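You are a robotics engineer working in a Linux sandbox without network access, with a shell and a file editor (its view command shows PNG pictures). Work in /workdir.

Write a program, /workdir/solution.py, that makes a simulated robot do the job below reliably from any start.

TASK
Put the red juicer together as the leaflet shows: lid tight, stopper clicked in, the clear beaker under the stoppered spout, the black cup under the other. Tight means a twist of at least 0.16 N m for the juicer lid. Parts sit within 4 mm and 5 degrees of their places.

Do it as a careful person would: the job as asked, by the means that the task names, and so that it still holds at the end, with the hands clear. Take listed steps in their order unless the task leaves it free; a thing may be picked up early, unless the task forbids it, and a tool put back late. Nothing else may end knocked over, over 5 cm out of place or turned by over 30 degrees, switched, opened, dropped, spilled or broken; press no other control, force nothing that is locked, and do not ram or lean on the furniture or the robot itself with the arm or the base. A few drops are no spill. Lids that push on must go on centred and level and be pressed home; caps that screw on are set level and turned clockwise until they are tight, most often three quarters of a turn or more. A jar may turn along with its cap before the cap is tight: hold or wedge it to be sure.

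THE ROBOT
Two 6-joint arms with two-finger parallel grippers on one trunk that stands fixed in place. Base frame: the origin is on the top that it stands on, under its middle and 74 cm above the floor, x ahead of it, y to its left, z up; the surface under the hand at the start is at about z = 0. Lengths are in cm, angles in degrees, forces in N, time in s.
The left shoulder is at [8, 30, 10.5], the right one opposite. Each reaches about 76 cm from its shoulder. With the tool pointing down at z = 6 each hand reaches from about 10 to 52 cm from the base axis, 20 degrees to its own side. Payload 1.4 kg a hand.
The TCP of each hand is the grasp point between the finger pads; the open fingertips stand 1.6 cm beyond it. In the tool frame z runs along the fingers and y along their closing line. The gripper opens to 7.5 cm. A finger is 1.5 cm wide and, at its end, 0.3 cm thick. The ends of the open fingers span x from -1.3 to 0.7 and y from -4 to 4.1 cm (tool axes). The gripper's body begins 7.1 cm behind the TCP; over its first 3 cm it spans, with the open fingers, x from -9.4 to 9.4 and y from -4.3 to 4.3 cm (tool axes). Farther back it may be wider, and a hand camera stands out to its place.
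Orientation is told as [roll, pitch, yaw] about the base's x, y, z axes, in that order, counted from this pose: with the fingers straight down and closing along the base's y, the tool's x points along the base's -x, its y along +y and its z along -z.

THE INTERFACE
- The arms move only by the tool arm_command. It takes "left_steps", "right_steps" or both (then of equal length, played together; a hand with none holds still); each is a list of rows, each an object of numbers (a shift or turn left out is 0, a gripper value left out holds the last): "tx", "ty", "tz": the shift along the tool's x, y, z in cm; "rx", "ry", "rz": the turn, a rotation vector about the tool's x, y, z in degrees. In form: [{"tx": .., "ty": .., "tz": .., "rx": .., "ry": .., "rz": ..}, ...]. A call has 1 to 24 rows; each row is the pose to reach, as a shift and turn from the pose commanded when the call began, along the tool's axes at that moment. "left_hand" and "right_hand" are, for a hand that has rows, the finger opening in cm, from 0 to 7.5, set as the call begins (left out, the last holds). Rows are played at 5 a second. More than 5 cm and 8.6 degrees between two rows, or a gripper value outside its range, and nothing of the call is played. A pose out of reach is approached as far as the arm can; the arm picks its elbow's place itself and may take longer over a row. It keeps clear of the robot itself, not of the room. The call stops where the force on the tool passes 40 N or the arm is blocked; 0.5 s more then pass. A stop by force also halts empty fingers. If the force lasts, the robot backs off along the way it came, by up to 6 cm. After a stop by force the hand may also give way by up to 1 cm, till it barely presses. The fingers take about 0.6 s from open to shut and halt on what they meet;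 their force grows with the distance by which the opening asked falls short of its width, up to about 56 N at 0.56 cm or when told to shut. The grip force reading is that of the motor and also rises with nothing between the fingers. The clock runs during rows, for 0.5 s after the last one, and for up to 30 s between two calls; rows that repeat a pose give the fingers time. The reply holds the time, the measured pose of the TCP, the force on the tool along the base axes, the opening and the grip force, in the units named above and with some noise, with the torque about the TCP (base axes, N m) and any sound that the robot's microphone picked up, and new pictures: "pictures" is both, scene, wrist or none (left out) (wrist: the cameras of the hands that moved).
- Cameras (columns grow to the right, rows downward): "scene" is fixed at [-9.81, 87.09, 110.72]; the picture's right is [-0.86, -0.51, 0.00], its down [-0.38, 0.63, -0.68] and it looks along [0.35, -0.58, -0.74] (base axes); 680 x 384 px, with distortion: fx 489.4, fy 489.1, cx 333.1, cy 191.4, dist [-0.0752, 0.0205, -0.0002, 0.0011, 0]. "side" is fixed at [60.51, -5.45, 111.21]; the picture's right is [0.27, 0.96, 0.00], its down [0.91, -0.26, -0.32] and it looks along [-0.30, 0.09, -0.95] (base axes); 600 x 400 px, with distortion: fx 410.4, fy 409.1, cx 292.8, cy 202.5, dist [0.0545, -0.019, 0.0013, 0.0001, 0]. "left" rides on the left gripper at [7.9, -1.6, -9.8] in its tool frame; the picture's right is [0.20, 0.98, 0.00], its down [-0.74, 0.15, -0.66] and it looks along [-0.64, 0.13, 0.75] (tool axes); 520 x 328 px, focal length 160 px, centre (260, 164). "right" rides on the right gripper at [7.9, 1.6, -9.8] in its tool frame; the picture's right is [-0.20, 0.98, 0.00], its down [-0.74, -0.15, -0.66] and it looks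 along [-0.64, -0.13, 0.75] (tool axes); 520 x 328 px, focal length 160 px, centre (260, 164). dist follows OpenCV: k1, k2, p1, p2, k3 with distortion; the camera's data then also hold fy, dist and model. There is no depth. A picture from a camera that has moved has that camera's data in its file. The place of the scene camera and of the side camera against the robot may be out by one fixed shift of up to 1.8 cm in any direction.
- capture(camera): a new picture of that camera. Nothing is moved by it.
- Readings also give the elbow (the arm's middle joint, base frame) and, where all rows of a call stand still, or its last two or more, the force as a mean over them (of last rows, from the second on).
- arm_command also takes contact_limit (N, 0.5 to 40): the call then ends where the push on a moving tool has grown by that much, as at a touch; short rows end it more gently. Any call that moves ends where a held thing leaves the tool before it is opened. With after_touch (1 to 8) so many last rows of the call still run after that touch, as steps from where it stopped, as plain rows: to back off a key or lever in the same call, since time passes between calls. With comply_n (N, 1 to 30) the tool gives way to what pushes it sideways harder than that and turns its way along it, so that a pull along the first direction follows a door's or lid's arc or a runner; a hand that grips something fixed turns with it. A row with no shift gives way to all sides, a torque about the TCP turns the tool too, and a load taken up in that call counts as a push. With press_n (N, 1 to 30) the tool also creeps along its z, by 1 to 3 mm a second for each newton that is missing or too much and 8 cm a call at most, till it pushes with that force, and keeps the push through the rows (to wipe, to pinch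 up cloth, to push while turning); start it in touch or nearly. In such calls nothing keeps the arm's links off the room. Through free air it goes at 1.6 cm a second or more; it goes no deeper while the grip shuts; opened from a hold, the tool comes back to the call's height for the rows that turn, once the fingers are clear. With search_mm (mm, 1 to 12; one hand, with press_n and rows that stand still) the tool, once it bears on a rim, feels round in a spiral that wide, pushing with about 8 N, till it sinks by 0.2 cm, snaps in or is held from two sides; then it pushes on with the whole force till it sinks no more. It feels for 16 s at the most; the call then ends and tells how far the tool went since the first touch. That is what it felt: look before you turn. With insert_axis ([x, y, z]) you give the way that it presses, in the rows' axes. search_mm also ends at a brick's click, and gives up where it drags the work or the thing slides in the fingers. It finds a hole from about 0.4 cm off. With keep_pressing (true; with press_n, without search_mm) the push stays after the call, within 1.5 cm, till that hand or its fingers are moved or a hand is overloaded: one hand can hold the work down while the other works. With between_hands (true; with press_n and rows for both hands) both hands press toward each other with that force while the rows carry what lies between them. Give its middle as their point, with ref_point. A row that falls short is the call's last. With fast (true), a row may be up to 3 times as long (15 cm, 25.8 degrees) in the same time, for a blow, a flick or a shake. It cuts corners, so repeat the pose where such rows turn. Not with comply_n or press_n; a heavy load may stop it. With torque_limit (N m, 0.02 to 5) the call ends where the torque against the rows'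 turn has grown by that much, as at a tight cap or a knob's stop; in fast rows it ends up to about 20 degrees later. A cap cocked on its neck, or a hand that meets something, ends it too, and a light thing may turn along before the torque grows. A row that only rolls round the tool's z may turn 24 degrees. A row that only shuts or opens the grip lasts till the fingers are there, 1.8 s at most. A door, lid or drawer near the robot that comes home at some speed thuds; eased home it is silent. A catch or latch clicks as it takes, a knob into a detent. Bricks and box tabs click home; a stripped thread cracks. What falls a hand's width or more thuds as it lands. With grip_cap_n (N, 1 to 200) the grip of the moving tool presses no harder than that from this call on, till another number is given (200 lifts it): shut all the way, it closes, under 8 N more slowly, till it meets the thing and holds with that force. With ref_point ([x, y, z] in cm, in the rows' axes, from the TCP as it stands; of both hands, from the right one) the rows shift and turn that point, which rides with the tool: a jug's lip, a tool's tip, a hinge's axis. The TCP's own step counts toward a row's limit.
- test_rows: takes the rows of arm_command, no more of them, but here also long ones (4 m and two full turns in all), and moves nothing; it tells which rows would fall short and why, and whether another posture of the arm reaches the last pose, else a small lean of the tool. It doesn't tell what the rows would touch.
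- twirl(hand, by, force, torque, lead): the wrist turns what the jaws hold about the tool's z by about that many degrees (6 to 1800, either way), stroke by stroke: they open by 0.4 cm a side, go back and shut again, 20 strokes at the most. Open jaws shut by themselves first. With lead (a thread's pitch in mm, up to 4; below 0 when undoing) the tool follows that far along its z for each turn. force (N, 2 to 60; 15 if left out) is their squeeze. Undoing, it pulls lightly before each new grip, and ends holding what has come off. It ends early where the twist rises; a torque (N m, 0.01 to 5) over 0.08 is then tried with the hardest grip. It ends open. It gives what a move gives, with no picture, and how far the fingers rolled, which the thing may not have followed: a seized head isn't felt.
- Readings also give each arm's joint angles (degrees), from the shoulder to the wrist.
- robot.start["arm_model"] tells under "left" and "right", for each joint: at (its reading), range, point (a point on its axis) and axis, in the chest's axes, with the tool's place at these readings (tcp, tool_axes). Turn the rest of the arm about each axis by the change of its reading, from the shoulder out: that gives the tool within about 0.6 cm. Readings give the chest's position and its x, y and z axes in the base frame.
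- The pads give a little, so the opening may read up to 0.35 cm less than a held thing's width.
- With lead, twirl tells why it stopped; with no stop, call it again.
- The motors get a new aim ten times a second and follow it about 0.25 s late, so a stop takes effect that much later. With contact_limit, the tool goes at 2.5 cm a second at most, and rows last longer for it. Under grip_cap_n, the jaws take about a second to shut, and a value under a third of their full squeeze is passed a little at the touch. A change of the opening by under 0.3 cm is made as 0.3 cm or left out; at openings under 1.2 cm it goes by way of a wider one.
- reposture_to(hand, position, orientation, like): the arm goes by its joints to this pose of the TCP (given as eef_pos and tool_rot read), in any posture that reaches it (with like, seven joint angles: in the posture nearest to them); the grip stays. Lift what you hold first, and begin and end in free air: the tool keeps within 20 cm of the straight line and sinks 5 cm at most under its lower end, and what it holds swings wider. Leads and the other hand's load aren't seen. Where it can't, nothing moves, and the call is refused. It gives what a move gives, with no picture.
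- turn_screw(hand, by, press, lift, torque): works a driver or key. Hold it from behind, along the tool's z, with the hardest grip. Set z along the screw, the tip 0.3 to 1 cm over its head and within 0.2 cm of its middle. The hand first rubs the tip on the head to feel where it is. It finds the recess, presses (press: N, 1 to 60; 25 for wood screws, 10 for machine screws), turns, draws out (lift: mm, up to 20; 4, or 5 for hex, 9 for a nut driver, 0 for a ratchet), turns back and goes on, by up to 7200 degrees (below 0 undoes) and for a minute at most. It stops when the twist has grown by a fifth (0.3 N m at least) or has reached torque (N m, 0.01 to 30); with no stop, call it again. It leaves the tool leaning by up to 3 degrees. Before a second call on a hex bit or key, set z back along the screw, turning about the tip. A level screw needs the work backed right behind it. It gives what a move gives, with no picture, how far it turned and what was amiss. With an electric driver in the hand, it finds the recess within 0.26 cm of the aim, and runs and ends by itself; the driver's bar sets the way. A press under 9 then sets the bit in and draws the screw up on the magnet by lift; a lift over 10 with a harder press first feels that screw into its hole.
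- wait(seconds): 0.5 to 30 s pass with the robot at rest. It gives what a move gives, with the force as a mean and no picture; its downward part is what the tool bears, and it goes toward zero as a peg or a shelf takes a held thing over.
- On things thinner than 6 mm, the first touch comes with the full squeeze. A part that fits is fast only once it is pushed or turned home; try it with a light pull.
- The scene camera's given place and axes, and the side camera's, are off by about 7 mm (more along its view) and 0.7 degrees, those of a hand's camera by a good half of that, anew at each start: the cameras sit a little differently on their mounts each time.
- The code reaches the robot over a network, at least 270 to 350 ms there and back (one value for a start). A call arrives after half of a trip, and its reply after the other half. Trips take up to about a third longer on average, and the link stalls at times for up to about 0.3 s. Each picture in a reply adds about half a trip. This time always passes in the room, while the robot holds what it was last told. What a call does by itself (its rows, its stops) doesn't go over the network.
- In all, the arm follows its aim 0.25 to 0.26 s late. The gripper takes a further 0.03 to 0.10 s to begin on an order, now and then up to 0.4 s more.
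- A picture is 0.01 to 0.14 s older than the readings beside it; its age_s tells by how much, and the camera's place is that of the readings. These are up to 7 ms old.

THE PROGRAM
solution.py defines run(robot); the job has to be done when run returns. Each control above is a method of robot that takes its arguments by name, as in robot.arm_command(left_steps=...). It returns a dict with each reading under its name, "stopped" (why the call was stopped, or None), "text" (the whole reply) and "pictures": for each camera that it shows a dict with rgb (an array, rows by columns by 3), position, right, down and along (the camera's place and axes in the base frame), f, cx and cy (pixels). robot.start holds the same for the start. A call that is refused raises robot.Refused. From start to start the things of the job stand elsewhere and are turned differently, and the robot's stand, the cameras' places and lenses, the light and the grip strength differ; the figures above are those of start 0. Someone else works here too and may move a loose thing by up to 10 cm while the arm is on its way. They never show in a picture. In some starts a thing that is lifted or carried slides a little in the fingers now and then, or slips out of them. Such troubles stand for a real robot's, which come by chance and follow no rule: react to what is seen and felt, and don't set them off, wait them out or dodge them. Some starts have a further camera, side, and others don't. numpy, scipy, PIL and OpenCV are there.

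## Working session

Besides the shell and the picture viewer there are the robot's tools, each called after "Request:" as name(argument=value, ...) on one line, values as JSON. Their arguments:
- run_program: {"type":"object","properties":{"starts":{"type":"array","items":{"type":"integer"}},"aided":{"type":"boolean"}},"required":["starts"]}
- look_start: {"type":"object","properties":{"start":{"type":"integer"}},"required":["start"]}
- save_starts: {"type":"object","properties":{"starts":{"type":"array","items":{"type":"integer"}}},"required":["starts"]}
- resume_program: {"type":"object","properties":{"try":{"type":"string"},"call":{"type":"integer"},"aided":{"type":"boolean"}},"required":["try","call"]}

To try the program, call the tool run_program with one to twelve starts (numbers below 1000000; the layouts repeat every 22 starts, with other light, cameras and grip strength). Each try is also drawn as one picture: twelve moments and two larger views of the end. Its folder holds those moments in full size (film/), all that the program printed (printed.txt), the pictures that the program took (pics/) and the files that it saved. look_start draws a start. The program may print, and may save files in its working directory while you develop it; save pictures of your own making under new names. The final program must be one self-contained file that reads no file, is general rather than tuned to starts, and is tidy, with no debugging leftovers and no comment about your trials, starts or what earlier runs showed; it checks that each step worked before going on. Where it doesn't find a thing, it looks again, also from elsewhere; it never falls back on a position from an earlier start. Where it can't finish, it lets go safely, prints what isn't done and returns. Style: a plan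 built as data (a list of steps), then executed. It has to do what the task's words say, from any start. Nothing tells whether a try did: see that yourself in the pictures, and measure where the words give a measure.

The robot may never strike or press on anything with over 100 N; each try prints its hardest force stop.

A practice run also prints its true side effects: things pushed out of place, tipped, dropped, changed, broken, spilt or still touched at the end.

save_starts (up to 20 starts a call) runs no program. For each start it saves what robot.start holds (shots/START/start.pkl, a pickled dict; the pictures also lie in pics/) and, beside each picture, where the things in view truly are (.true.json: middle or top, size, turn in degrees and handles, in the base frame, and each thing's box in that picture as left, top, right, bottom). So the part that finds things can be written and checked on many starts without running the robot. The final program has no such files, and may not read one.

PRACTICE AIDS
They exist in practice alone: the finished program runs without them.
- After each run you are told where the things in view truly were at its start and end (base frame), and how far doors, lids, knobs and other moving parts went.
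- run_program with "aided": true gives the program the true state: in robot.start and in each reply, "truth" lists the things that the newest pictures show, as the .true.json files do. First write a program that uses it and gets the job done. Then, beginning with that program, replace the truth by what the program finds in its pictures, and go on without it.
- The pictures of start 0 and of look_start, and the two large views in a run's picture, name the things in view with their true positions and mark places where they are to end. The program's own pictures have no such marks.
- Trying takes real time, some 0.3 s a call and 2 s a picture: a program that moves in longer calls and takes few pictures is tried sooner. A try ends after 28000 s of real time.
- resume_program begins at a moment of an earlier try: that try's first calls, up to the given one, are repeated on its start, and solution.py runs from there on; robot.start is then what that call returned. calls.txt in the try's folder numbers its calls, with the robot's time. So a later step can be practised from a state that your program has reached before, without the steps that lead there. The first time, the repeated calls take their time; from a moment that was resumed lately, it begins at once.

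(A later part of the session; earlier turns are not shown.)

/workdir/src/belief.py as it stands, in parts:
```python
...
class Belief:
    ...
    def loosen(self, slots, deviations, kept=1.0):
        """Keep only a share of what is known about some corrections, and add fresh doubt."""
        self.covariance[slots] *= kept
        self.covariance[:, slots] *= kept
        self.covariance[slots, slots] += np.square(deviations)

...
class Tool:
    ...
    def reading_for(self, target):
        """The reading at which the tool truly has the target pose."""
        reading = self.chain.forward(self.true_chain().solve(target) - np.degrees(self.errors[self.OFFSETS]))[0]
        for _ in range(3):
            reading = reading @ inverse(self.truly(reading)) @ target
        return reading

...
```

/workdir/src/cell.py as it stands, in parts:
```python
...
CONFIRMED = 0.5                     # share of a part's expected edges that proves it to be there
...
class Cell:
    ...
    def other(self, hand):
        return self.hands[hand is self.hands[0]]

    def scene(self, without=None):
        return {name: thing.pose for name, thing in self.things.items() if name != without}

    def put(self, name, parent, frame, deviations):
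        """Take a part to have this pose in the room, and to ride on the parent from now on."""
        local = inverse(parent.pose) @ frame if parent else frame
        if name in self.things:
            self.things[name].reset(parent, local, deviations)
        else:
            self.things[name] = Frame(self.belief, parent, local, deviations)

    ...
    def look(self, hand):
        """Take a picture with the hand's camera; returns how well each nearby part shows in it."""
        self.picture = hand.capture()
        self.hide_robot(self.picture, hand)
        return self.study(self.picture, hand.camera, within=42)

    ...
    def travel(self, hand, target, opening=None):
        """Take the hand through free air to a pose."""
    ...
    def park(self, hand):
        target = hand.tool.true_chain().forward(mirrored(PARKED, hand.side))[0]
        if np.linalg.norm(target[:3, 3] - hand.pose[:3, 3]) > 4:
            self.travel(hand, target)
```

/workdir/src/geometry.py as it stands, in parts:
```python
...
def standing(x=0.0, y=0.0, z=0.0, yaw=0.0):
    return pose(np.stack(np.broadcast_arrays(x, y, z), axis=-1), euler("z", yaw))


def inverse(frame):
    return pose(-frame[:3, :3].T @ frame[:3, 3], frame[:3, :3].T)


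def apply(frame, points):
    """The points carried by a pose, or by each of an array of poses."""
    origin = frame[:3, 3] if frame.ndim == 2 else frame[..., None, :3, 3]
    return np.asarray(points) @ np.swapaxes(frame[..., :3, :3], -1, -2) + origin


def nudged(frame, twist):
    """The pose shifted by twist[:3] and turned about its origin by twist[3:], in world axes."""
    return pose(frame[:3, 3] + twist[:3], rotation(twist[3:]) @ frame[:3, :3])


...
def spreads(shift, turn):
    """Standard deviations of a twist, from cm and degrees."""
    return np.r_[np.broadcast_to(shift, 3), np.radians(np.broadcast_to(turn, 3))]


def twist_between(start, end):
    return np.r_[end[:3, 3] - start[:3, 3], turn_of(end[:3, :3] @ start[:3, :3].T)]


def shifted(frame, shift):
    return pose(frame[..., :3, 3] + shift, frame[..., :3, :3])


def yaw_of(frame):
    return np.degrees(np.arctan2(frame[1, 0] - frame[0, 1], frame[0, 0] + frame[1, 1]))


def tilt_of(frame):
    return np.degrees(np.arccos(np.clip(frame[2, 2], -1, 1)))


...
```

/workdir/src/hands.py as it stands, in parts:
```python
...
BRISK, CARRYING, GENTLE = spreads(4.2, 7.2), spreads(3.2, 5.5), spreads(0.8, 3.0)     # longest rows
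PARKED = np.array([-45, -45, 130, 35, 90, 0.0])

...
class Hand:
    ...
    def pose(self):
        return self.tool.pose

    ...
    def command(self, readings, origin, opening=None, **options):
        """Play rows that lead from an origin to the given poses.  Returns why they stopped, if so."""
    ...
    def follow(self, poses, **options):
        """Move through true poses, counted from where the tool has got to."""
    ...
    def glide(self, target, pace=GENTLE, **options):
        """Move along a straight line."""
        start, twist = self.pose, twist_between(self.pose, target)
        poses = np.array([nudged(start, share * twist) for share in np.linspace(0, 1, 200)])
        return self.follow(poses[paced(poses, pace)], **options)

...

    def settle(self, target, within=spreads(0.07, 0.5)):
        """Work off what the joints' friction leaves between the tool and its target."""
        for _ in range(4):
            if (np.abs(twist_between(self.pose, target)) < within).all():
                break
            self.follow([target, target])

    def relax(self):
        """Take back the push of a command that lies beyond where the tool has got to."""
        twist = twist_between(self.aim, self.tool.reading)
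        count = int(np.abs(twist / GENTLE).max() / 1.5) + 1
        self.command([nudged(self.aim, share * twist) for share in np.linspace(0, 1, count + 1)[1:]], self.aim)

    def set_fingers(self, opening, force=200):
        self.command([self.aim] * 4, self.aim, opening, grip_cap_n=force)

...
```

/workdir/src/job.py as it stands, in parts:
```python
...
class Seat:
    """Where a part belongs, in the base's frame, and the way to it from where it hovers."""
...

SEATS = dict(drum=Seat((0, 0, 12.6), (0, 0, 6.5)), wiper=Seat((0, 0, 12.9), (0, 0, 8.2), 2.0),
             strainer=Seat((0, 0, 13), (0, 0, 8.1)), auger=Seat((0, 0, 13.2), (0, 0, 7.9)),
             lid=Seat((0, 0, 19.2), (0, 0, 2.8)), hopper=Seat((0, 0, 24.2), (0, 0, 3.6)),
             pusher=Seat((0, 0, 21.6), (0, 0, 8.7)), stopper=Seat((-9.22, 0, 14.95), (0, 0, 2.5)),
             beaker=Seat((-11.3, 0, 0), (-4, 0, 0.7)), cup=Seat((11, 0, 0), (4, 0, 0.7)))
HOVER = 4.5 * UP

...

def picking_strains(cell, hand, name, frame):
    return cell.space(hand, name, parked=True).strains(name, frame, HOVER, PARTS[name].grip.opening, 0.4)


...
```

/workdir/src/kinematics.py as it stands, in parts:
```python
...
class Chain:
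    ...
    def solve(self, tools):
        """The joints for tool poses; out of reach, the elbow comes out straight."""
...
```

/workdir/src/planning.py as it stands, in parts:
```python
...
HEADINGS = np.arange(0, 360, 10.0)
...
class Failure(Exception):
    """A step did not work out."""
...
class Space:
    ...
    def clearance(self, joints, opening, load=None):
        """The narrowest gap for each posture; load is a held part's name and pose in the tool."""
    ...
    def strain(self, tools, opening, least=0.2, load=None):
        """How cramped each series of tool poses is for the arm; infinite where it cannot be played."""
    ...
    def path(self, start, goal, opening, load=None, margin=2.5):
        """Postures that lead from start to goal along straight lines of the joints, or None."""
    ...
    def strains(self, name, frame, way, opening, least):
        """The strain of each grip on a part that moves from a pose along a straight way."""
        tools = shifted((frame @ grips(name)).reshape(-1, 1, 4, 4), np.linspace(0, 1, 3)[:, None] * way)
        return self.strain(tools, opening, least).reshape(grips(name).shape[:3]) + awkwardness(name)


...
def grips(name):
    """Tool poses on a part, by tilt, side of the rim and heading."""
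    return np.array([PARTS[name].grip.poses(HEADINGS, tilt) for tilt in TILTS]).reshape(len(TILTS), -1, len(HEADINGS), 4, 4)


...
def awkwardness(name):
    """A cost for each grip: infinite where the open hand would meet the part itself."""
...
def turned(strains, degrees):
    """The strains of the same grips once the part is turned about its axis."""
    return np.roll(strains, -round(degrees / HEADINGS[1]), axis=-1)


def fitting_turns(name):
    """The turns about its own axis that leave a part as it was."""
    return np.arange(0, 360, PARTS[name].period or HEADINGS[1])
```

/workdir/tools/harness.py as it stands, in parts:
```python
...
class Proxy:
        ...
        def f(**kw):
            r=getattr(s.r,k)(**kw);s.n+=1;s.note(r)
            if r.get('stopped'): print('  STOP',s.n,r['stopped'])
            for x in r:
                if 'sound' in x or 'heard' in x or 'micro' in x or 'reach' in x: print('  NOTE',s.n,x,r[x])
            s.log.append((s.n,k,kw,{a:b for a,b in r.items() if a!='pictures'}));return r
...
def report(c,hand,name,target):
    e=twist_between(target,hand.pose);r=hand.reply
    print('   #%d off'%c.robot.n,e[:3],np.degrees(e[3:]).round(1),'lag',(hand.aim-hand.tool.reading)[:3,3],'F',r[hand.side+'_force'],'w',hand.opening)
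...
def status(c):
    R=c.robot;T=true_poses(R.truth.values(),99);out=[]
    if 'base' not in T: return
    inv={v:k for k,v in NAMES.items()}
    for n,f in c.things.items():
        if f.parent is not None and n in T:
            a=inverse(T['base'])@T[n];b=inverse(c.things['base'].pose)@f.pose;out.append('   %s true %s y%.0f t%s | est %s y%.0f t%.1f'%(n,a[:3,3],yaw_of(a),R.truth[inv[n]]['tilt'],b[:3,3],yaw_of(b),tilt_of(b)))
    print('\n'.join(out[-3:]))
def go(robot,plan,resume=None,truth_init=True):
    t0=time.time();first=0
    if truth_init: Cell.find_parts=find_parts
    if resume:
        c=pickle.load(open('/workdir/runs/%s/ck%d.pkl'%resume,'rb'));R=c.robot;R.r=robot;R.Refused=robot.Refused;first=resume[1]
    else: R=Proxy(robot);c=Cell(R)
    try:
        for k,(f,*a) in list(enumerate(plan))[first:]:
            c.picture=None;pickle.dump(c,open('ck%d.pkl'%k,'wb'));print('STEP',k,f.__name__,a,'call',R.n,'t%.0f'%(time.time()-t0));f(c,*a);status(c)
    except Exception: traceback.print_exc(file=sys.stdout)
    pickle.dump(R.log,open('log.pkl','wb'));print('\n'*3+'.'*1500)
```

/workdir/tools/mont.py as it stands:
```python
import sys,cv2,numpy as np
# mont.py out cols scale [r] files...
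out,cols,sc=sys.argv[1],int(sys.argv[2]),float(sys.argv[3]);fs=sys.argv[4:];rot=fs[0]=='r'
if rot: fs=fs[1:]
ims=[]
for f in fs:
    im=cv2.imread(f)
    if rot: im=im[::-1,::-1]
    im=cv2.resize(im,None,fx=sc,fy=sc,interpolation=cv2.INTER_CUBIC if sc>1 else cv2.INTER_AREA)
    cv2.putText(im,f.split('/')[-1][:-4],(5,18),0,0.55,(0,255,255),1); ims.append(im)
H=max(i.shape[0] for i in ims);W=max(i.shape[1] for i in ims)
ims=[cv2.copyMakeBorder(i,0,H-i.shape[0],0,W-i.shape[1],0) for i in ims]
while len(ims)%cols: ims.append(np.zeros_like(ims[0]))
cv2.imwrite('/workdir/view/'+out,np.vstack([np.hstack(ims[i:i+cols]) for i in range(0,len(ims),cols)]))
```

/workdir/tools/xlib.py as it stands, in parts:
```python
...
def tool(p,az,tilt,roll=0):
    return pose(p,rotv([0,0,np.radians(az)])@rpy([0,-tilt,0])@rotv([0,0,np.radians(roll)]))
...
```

```bash
cd /workdir; d=$(ls -d runs/* | tail -1); echo $d; cut -c1-200 $d/printed.txt | grep -v '^\.\.\.' | head -150
```

```text
runs/009_start0
STEP 0 survey [] call 0 t0
  L1 #6 dru87 wip97 bea100 str77
  L2 #8 bas86 dru81 bea100 lid82 wip99 pus91 str81 aug100
  L3 #11 bas91 dru86 wip95 lid82 str73 pus100 aug100 cup100
  L4 #13 dru73 wip91
  L5 #16 bas53 lid76 cup96 hop83 sto100
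  L6 #18 bas92 dru86 bea100 lid78 pus97 hop89 aug84 str75 cup100
  L7 #21 bas80 dru80 lid76 hop70 bea100 cup99 pus100 aug100 str65 sto100
  L8 #23 hop79 cup100

STEP 1 fit ['drum'] call 24 t81
  L9 #26 dru77 str68
  L10 #31 dru80 str54
  L11 #36 dru82 str59
  L12 #38 dru80 bas91
  L13 #42 dru84 bas79
   #50 off [ 0.11 -0.16  5.12] [0.3 0.3 0.1] lag [0.19 0.08 0.49] F [5.6, -2.2, 1.8] w 0.4
   #51 off [0.15 0.1  3.97] [0.1 0.1 0.1] lag [ 0.06 -0.03  0.65] F [2.0, -1.6, -0.8] w 0.4
   #52 off [0.28 0.09 3.  ] [0.1 0.1 0.2] lag [-0.06 -0.04  0.62] F [1.4, -0.6, -1.1] w 0.4
   #53 off [0.27 0.08 2.17] [0.  0.  0.1] lag [-0.03 -0.05  0.45] F [2.1, -1.2, -1.5] w 0.4
   #54 off [0.29 0.03 1.08] [0.1 0.1 0.2] lag [-0.04 -0.    0.55] F [0.6, 0.2, -0.8] w 0.4
   #55 off [ 0.47 -0.06  0.65] [-0.3 -0.6  0.2] lag [-0.18  0.05 -0.04] F [1.9, 0.1, 1.1] w 0.4
   #56 off [ 0.31 -0.04  0.58] [-1.  -1.4  0. ] lag [ 0.01  0.01 -1.  ] F [0.4, 0.4, 2.8] w 0.4
  L14 #57 dru81 bas71
   #58 off [ 0.29 -0.02  0.56] [-1.  -1.4 -0.1] lag [ 0.11 -0.08  0.03] F [-2.1, 0.7, -2.6] w 0.4
  L15 #61 dru87 bas90
   drum true [ 0.09  0.11 12.5 ] y1 t0 | est [ 0.02 -0.   12.51] y1 t0.4
STEP 2 fit ['wiper'] call 61 t190
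  L16 #65 wip88
  L17 #71 wip83
  L18 #79 wip86
  L19 #81 dru78 bas74 wip83
  L20 #85 dru80 bas82 wip84
   #90 off [0.13 0.08 6.68] [-0.3  0.9  0.1] lag [-0.13  0.24  0.04] F [1.4, 0.3, 0.0] w 0.28
   #91 off [0.15 0.09 5.69] [-0.2  0.8  0. ] lag [-0.15  0.25  0.03] F [3.2, 1.4, 0.9] w 0.28
   #92 off [0.22 0.12 4.62] [-0.3  1.   0.1] lag [-0.21  0.22  0.11] F [1.8, 0.7, 0.3] w 0.28
   #93 off [0.21 0.21 3.6 ] [-0.3  1.   0.2] lag [-0.2   0.13  0.13] F [1.9, 1.9, -0.2] w 0.28
   #94 off [0.24 0.15 2.72] [-0.3  0.9  0.1] lag [-0.23  0.2   0.01] F [1.3, 0.2, -0.7] w 0.28
   #95 off [0.13 0.17 1.78] [-0.2  0.8  0.1] lag [-0.12  0.19 -0.05] F [1.6, 0.1, 0.9] w 0.28
   #96 off [0.17 0.15 1.47] [-0.2  0.8  0.1] lag [-0.15  0.21 -0.03] F [0.4, 0.5, 1.1] w 0.28
  L21 #97 dru72 bas59 wip73
   #98 off [ 0.23 -0.15  1.38] [-0.1  0.7  0.1] lag [-0.1   0.15  0.04] F [-0.1, 0.0, 0.2] w 0.28
  L22 #101 dru59 bas79 wip76
   drum true [ 0.09  0.11 12.5 ] y1 t0 | est [ 0.05  0.03 12.5 ] y1 t0.1
   wiper true [-0.  -0.  13.1] y1 t0 | est [ 0.03 -0.02 13.13] y0 t1.4
STEP 3 fit ['strainer'] call 101 t280
Traceback (most recent call last):
  File "/workdir/tools/harness.py", line 57, in go
    c.picture=None;pickle.dump(c,open('ck%d.pkl'%k,'wb'));print('STEP',k,f.__name__,a,'call',R.n,'t%.0f'%(time.time()-t0));f(c,*a);status(c)
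                                                                                                                           ~^^^^^^
  File "/workdir/src/job.py", line 119, in fit
    hand, grip = choose_grip(cell, name)
                 ~~~~~~~~~~~^^^^^^^^^^^^
  File "/workdir/src/job.py", line 56, in choose_grip
    raise Failure("no grip")
planning.Failure: no grip
```

```bash
cd /workdir/tools; python mont.py a.png 3 0.72 ../runs/009_start0/ov_0{09,11,12,14,15,18,19,21,22}.jpg
```

```text
(no output)
```

View /workdir/view/a.png

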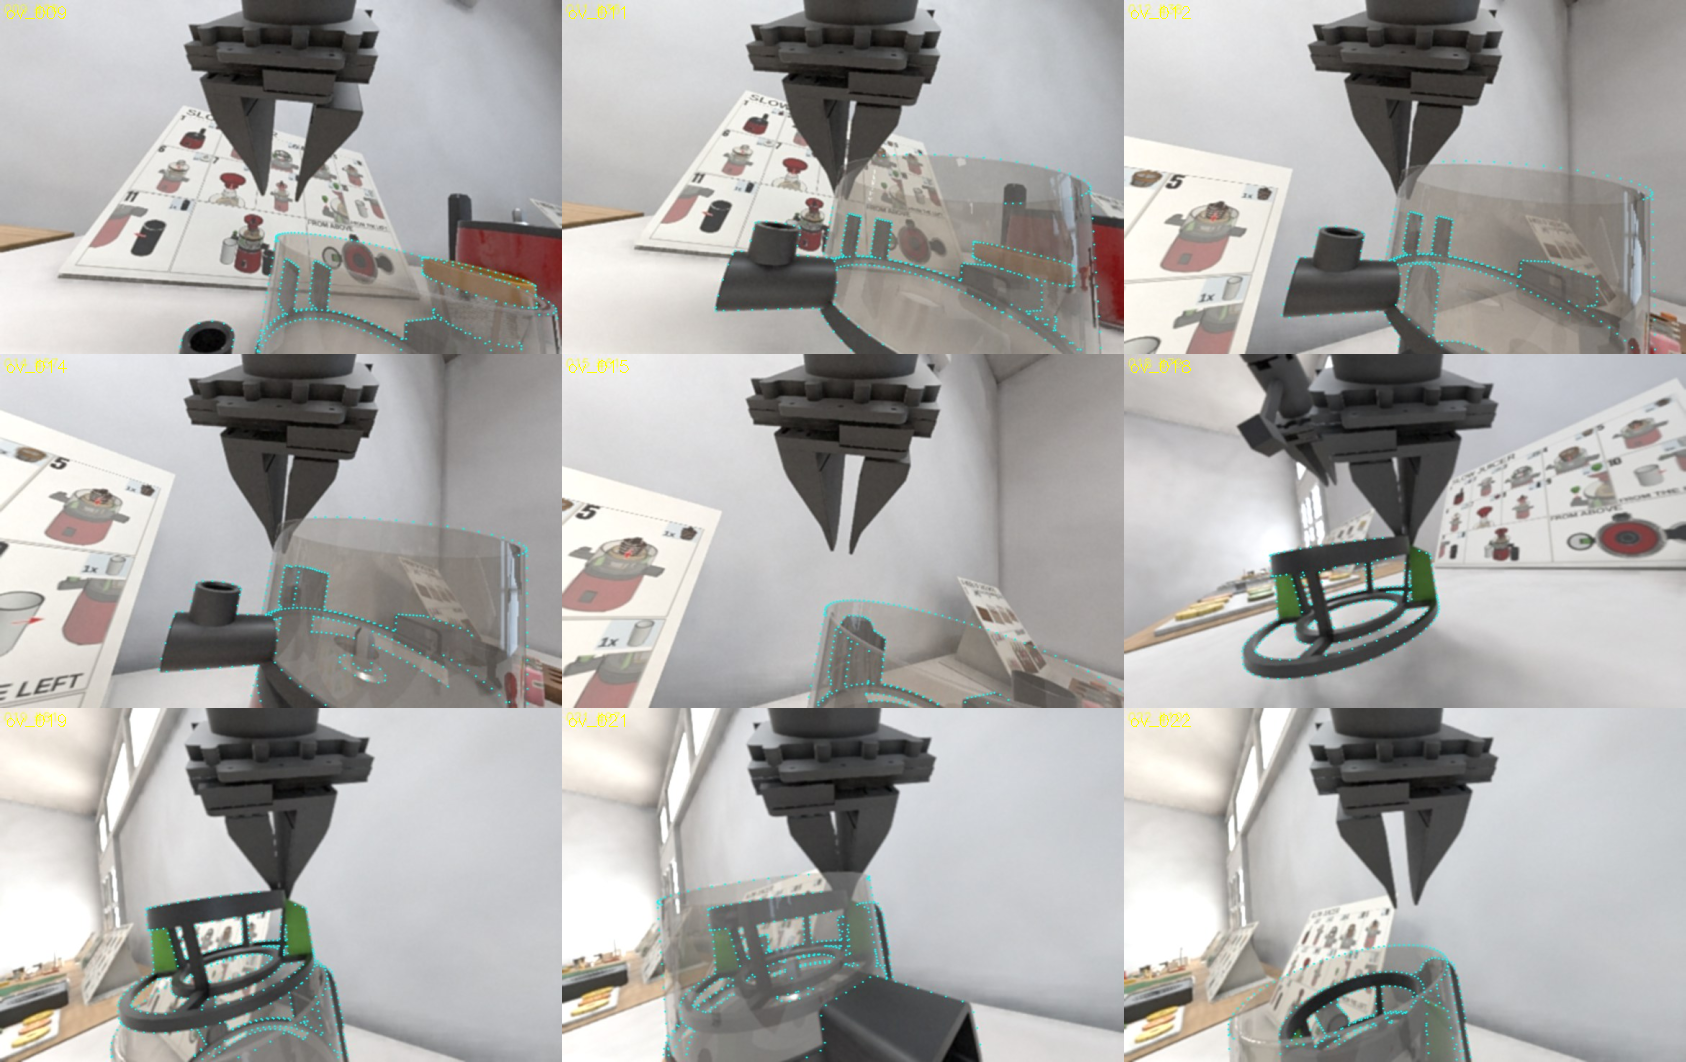

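```bash
cd /workdir
cd src; python - <<'E'
s=open('planning.py').read()
s=s.replace(".reshape(grips(name).shape[:3]) + awkwardness(name)",".reshape(grips(name).shape[:3])")
s+='''

def best_grip(name, pickings, placings):
    """Of strains by hand for taking and for leaving a part: the least sum, its hand and its grip."""
    options = []
    for hand, picking in pickings.items():
        placing = np.min([turned(placings[hand], turn) for turn in fitting_turns(name)], axis=0)
        total = picking + placing + awkwardness(name)
        options.append((total.min(), hand, grips(name)[np.unravel_index(total.argmin(), total.shape)]))
    return min(options, key=lambda option: option[0])
'''
open('planning.py','w').write(s)
s=open('hands.py').read()
s=s.replace("PARKED = np.array([-45, -45, 130, 35, 90, 0.0])","PARKED = np.array([-45, -42, 122, 38, 90, 0.0])")
s=s.replace('''    def relax(self):''','''    def lean(self, target, push=0.0, rows=2):
        """Go toward a near pose while in touch with something, without building up side force.

        The command is set beyond the target by the present lag, within bounds, and by push downward.
        """
        lag = np.clip(twist_between(self.tool.reading, self.aim), -spreads(0.4, 1.2), spreads(0.4, 1.2))
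        self.aim_at(shifted(nudged(self.tool.reading_for(target), lag), -push * UP), rows)

    def aim_at(self, reading, rows):
        twist = twist_between(self.aim, reading)
        rows = max(rows, int(np.abs(twist / CARRYING).max() * 1.8) + 1)
        return self.command([nudged(self.aim, share * twist) for share in np.linspace(0, 1, rows + 1)[1:]], self.aim)

    def relax(self):''')
a=s.index("        twist = twist_between(self.aim, self.tool.reading)"); b=s.index("    def set_fingers")
s=s[:a]+"        self.aim_at(self.tool.reading, 2)\n\n"+s[b:]
s=s.replace('''within=spreads(0.07, 0.5)):''','''within=spreads(0.08, 0.6)):''').replace("for _ in range(4):\n            if (np.abs(twist_between(self.pose, target))","for _ in range(3):\n            if (np.abs(twist_between(self.pose, target))").replace("self.follow([target, target])","self.follow([target])")
s=s.replace("self.command([self.aim] * 4, self.aim, opening, grip_cap_n=force)","self.command([self.aim] * 2, self.aim, opening, grip_cap_n=force)")
open('hands.py','w').write(s)

s=open('job.py').read()
s=s.replace("Seat((0, 0, 12.6), (0, 0, 6.5)), wiper=Seat((0, 0, 12.9), (0, 0, 8.2), 2.0)","Seat((0, 0, 12.5), (0, 0, 6.5)), wiper=Seat((0, 0, 13.1), (0, 0, 8.0), 2.0)").replace("HOVER = 4.5 * UP","HOVER = 3.0 * UP")
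a=s.index("def picking_strains")
s=s[:a]+'''def picking_strains(cell, name, frame):
    return {hand: cell.space(hand, name, parked=True).strains(name, frame, HOVER, PARTS[name].grip.opening, 0.4)
            for hand in cell.hands}


def placing_strains(cell, name, base):
    seat, lift = SEATS[name], SEATS[name].drop * UP
    return {hand: cell.space(hand, name, parked=True).strains(
        name, base @ pose(seat.place + lift), base[:3, :3] @ seat.way - lift, PARTS[name].grip.width + 1, 0.2)
        for hand in cell.hands}


def free_spots(cell, name, count=6):
    """Well spread places on the table with room around them for the part."""
    spots = np.array([(x, y, 0.0) for x in range(20, 48, 2) for y in range(-50, 61, 2)])
    obstacles = np.vstack([apply(frame, PARTS[other].skin) for other, frame in cell.scene(name).items()]
                          + [cell.clutter.data] + [hand.tool.chain.column[:, :3] for hand in cell.hands])
    room = cKDTree(obstacles[:, :2]).query(spots[:, :2])[0] - PARTS[name].radius
    detour = sum(np.linalg.norm(spots - cell.things[end].pose[:3, 3], axis=1) for end in (name, "base"))
    merit, chosen = np.where(room > 1.5, np.minimum(room, 7) - detour / 15, -np.inf), []
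    while len(chosen) < count and np.isfinite(merit.max()):
        chosen.append(spots[merit.argmax()])
        merit[np.linalg.norm(spots - chosen[-1], axis=1) < 10] = -np.inf
    return chosen


def choose_transfer(cell, name):
    """A hand and a grip; and, where one grip will not do for the whole way, a stop on the table."""
    pickings = picking_strains(cell, name, cell.things[name].pose)
    placings = placing_strains(cell, name, cell.things["base"].pose)
    options = [(*best_grip(name, pickings, placings), None)]
    if options[0][0] > min(placing.min() for placing in placings.values()) + 9:
        for spot in free_spots(cell, name):
            there = picking_strains(cell, name, pose(spot))
            for yaw in HEADINGS if PARTS[name].period else (0,):
                stop = {hand: turned(strains, yaw) for hand, strains in there.items()}
                cost, hand, grip = best_grip(name, pickings, stop)
                options.append((cost + best_grip(name, stop, placings)[0] + 3, hand, grip, standing(*spot, yaw)))
    cost, *choice = min(options, key=lambda option: option[0])
    if not np.isfinite(cost):
        raise Failure(f"no grip takes the {name} to its place")
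    print("  transfer", round(cost, 1), choice[0].side, 180 - round(tilt_of(choice[1])), choice[2] is not None and choice[2][:2, 3])
    return choice


def pick(cell, name, hand, grip):
    part, thing = PARTS[name], cell.things[name]
    cell.park(cell.other(hand))
    cell.travel(hand, shifted(thing.pose @ grip, HOVER), part.grip.opening)
    cell.belief.loosen(thing.slots, spreads(0.2, 1.0) * STANDING)
    if cell.look(hand).get(name, 0) <= CONFIRMED:
        print("not confirmed")
    hand.glide(thing.pose @ grip, 1.5 * GENTLE)
    hand.settle(thing.pose @ grip)
    hand.set_fingers(0, part.grip.force)
    cell.put(name, hand.tool, hand.pose @ inverse(grip), spreads(0.25, 3))
    hand.load = name
    hand.glide(shifted(hand.pose, HOVER), 2 * GENTLE)
    cell.look(hand)
    print("  in hand", twist_between(inverse(grip), thing.local) * (1, 1, 1, 57, 57, 57), hand.opening)


def place(cell, name, hand, parent, goal, way, drop=0.0):
    thing, space, turns = cell.things[name], cell.space(hand, name), fitting_turns(name)
    anchor = lambda: parent.pose if parent else np.eye(4)
    tools = anchor() @ goal @ standing(yaw=turns) @ inverse(thing.local)
    way = anchor()[:3, :3] @ way
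    strains = space.strain(shifted(tools[:, None], np.linspace(drop * UP, way, 3)), hand.opening + 1, 0)
    local = goal @ standing(yaw=turns[strains.argmin()])
    target = lambda: anchor() @ local @ inverse(thing.local)
    cell.travel(hand, shifted(target(), way))
    cell.belief.loosen(thing.slots, spreads(0.1, 1.0))
    cell.look(hand)
    hand.settle(shifted(target(), way))
    if way[:2].any():
        hand.glide(shifted(target(), way[2] * UP))
        hand.settle(shifted(target(), way[2] * UP))
    heights = np.arange(0, way[2], 0.2)
    cramped = space.clearance(space.chain.solve(shifted(target(), heights[:, None] * UP)), hand.opening + 0.6) < 0.1
    lowest = heights[cramped].max() + 0.2 if drop and cramped.any() else -1.5
    push = 0.0
    while True:
        height = hand.pose[2, 3] - target()[2, 3]
        step = min(1.5, height - lowest)
        hand.lean(shifted(target(), (height - step) * UP), push, 3)
        cell.report(hand, name, target())
        sunk = height - (hand.pose[2, 3] - target()[2, 3])
        if sunk < 0.2 * step or height - step < lowest + 0.01:
            break
    cell.look(hand)
    hand.relax()
    cell.report(hand, name, target())
    cell.put(name, parent, thing.pose, spreads(0.3 + drop * UP / 2, 2) * (1 if parent else STANDING))
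    if not parent:
        thing.local = standing(*thing.local[:2, 3], 0, yaw_of(thing.local))
    hand.load = None
    hand.set_fingers(PARTS[name].grip.width + 1)
    hand.glide(shifted(hand.pose, HOVER + drop * UP), 2 * GENTLE)
    cell.look(hand)


def fit(cell, name):
    while True:
        hand, grip, stop = choose_transfer(cell, name)
        pick(cell, name, hand, grip)
        if stop is None:
            return place(cell, name, hand, cell.things["base"], pose(SEATS[name].place), SEATS[name].way, SEATS[name].drop)
        place(cell, name, hand, None, stop, HOVER)


PLAN = [(survey,)] + [(fit, name) for name in SEATS]
'''
open('job.py','w').write(s)
s=open('../tools/harness.py').read()
s=s.replace("    t0=time.time();first=0\n","    t0=time.time();first=0;out=sys.stdout;sys.stdout=open('dev.txt','w',1)\n").replace("print('\\n'*3+'.'*1500)","sys.stdout=out;print('real %.0f s'%(time.time()-t0))")
s=s.replace("'t%.0f'%(time.time()-t0));f(c","'t%.0f cpu%.0f'%(time.time()-t0,time.process_time()));f(c")
open('../tools/harness.py','w').write(s)
E
cd ..; cat > solution.py <<'E'
import sys; sys.path.insert(0,'/workdir/tools')
from harness import *
def run(robot): go(robot,PLAN[:6],('009_start0',3))
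E
cat > tools/last.sh <<'E'
d=$(ls -d /workdir/runs/* | tail -${1:-1} | head -1); echo $d; cut -c1-170 $d/dev.txt | sed 's/  */ /g; s/\[ /[/g'
E
chmod +x tools/last.sh
```

```text
(no output)
```

Request:
resume_program(try="009_start0", call=101, aided=true)

```text
start 0: the program ran to its end; ended at 202 s after 0 calls; force stops 0; side effects: none; picture: runs/010_start0/film.png
truly, at the start (base frame, cm): juicer base middle [49.1, -4.4, 9.0], turned -102.0 degrees; juicer drum middle [42.3, 27.1, 3.8], turned -81.0 degrees; wiper frame middle [21.8, 31.4, 2.5], turned -93.0 degrees; juicer strainer middle [45.9, 9.5, 3.2], turned 85.0 degrees; auger middle [10.8, 0.5, 3.7], turned -179.0 degrees; hopper middle [21.3, -35.5, 2.6], turned 32.0 degrees; pusher middle [34.9, -2.7, 4.5], turned 76.0 degrees; juice beaker middle [25.5, 9.4, 5.3], turned 44.0 degrees; pulp cup middle [47.8, -39.8, 5.3], turned -130.0 degrees; juicer lid middle [52.0, -22.8, 3.8], turned 178.0 degrees; spout stopper middle [32.1, -26.6, 1.3], turned 60.0 degrees; leaflet middle [61.9, 29.0, 13.3], turned -90.0 degrees; beet shot bottle middle [37.0, -51.5, 4.1], turned -121.0 degrees; berry shot bottle middle [45.5, -52.0, 4.1], turned -80.0 degrees; carrot shot bottle middle [28.5, -51.0, 4.1], turned -84.0 degrees; melon shot bottle middle [43.0, -59.2, 4.1], turned -113.0 degrees
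truly, at the end (base frame, cm): juicer base middle [49.1, -4.4, 9.0], turned -102.0 degrees; juicer drum middle [48.9, -4.2, 16.3], turned -101.0 degrees; wiper frame middle [47.7, -4.1, 15.6], turned -101.0 degrees; juicer strainer middle [45.9, 9.5, 3.2], turned 85.0 degrees; auger middle [10.8, 0.5, 3.7], turned -179.0 degrees; hopper middle [21.3, -35.5, 2.6], turned 32.0 degrees; pusher middle [34.9, -2.7, 4.5], turned 76.0 degrees; juice beaker middle [25.5, 9.4, 5.3], turned 44.0 degrees; pulp cup middle [47.8, -39.8, 5.3], turned -130.0 degrees; juicer lid middle [52.0, -22.8, 3.8], turned 178.0 degrees; spout stopper middle [32.1, -26.6, 1.3], turned 60.0 degrees; orange slice middle [25.2, 67.9, 1.7], turned -90.0 degrees; pineapple ring middle [33.6, 67.9, 1.7], turned 111.0 degrees; kiwi slice middle [16.8, 67.9, 1.7], turned 178.0 degrees; pineapple ring middle [8.4, 67.9, 1.7], turned 44.0 degrees; pineapple ring middle [25.2, 76.3, 1.7], turned -23.0 degrees
real 3 s
```

```bash
/workdir/tools/last.sh
```

```text
/workdir/runs/010_start0
STEP 3 fit ['strainer'] call 101 t0 cpu1
Traceback (most recent call last):
 File "/workdir/tools/harness.py", line 57, in go
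 c.picture=None;pickle.dump(c,open('ck%d.pkl'%k,'wb'));print('STEP',k,f.__name__,a,'call',R.n,'t%.0f cpu%.0f'%(time.time()-t0,time.process_time()));f(c,*a);status(c)
 ~^^^^^^
 File "/workdir/src/job.py", line 140, in fit
 hand, grip, stop = choose_transfer(cell, name)
 ~~~~~~~~~~~~~~~^^^^^^^^^^^^
 File "/workdir/src/job.py", line 77, in choose_transfer
 raise Failure(f"no grip takes the {name} to its place")
planning.Failure: no grip takes the strainer to its place
```

```bash
cd /workdir; wc -l src/*.py tools/*.py; ls runs
```

```text
   129 src/belief.py
   112 src/cell.py
   209 src/geometry.py
   150 src/hands.py
   147 src/job.py
   132 src/kinematics.py
   120 src/parts.py
   143 src/planning.py
   183 src/vision.py
    62 tools/ba.py
     9 tools/common.py
     7 tools/crop.py
    22 tools/dev.py
    20 tools/err.py
    26 tools/err2.py
    28 tools/err3.py
    21 tools/feas.py
   122 tools/fit0.py
     4 tools/g2.py
    14 tools/g3.py
    27 tools/g4.py
    59 tools/harness.py
    35 tools/kin.py
    27 tools/models0.py
    14 tools/mont.py
    38 tools/pm.py
    38 tools/rz.py
    13 tools/sheet.py
    23 tools/survey.py
    19 tools/t1.py
    13 tools/t2.py
    21 tools/t3.py
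     9 tools/t4.py
    10 tools/tab.py
    36 tools/wires.py
    79 tools/xlib.py
    30 tools/zoom.py
  2151 total
002_start1
004_start0
005_start4
006_start0
006_start8
007_start0
008_start20
009_start0
010_start0
```

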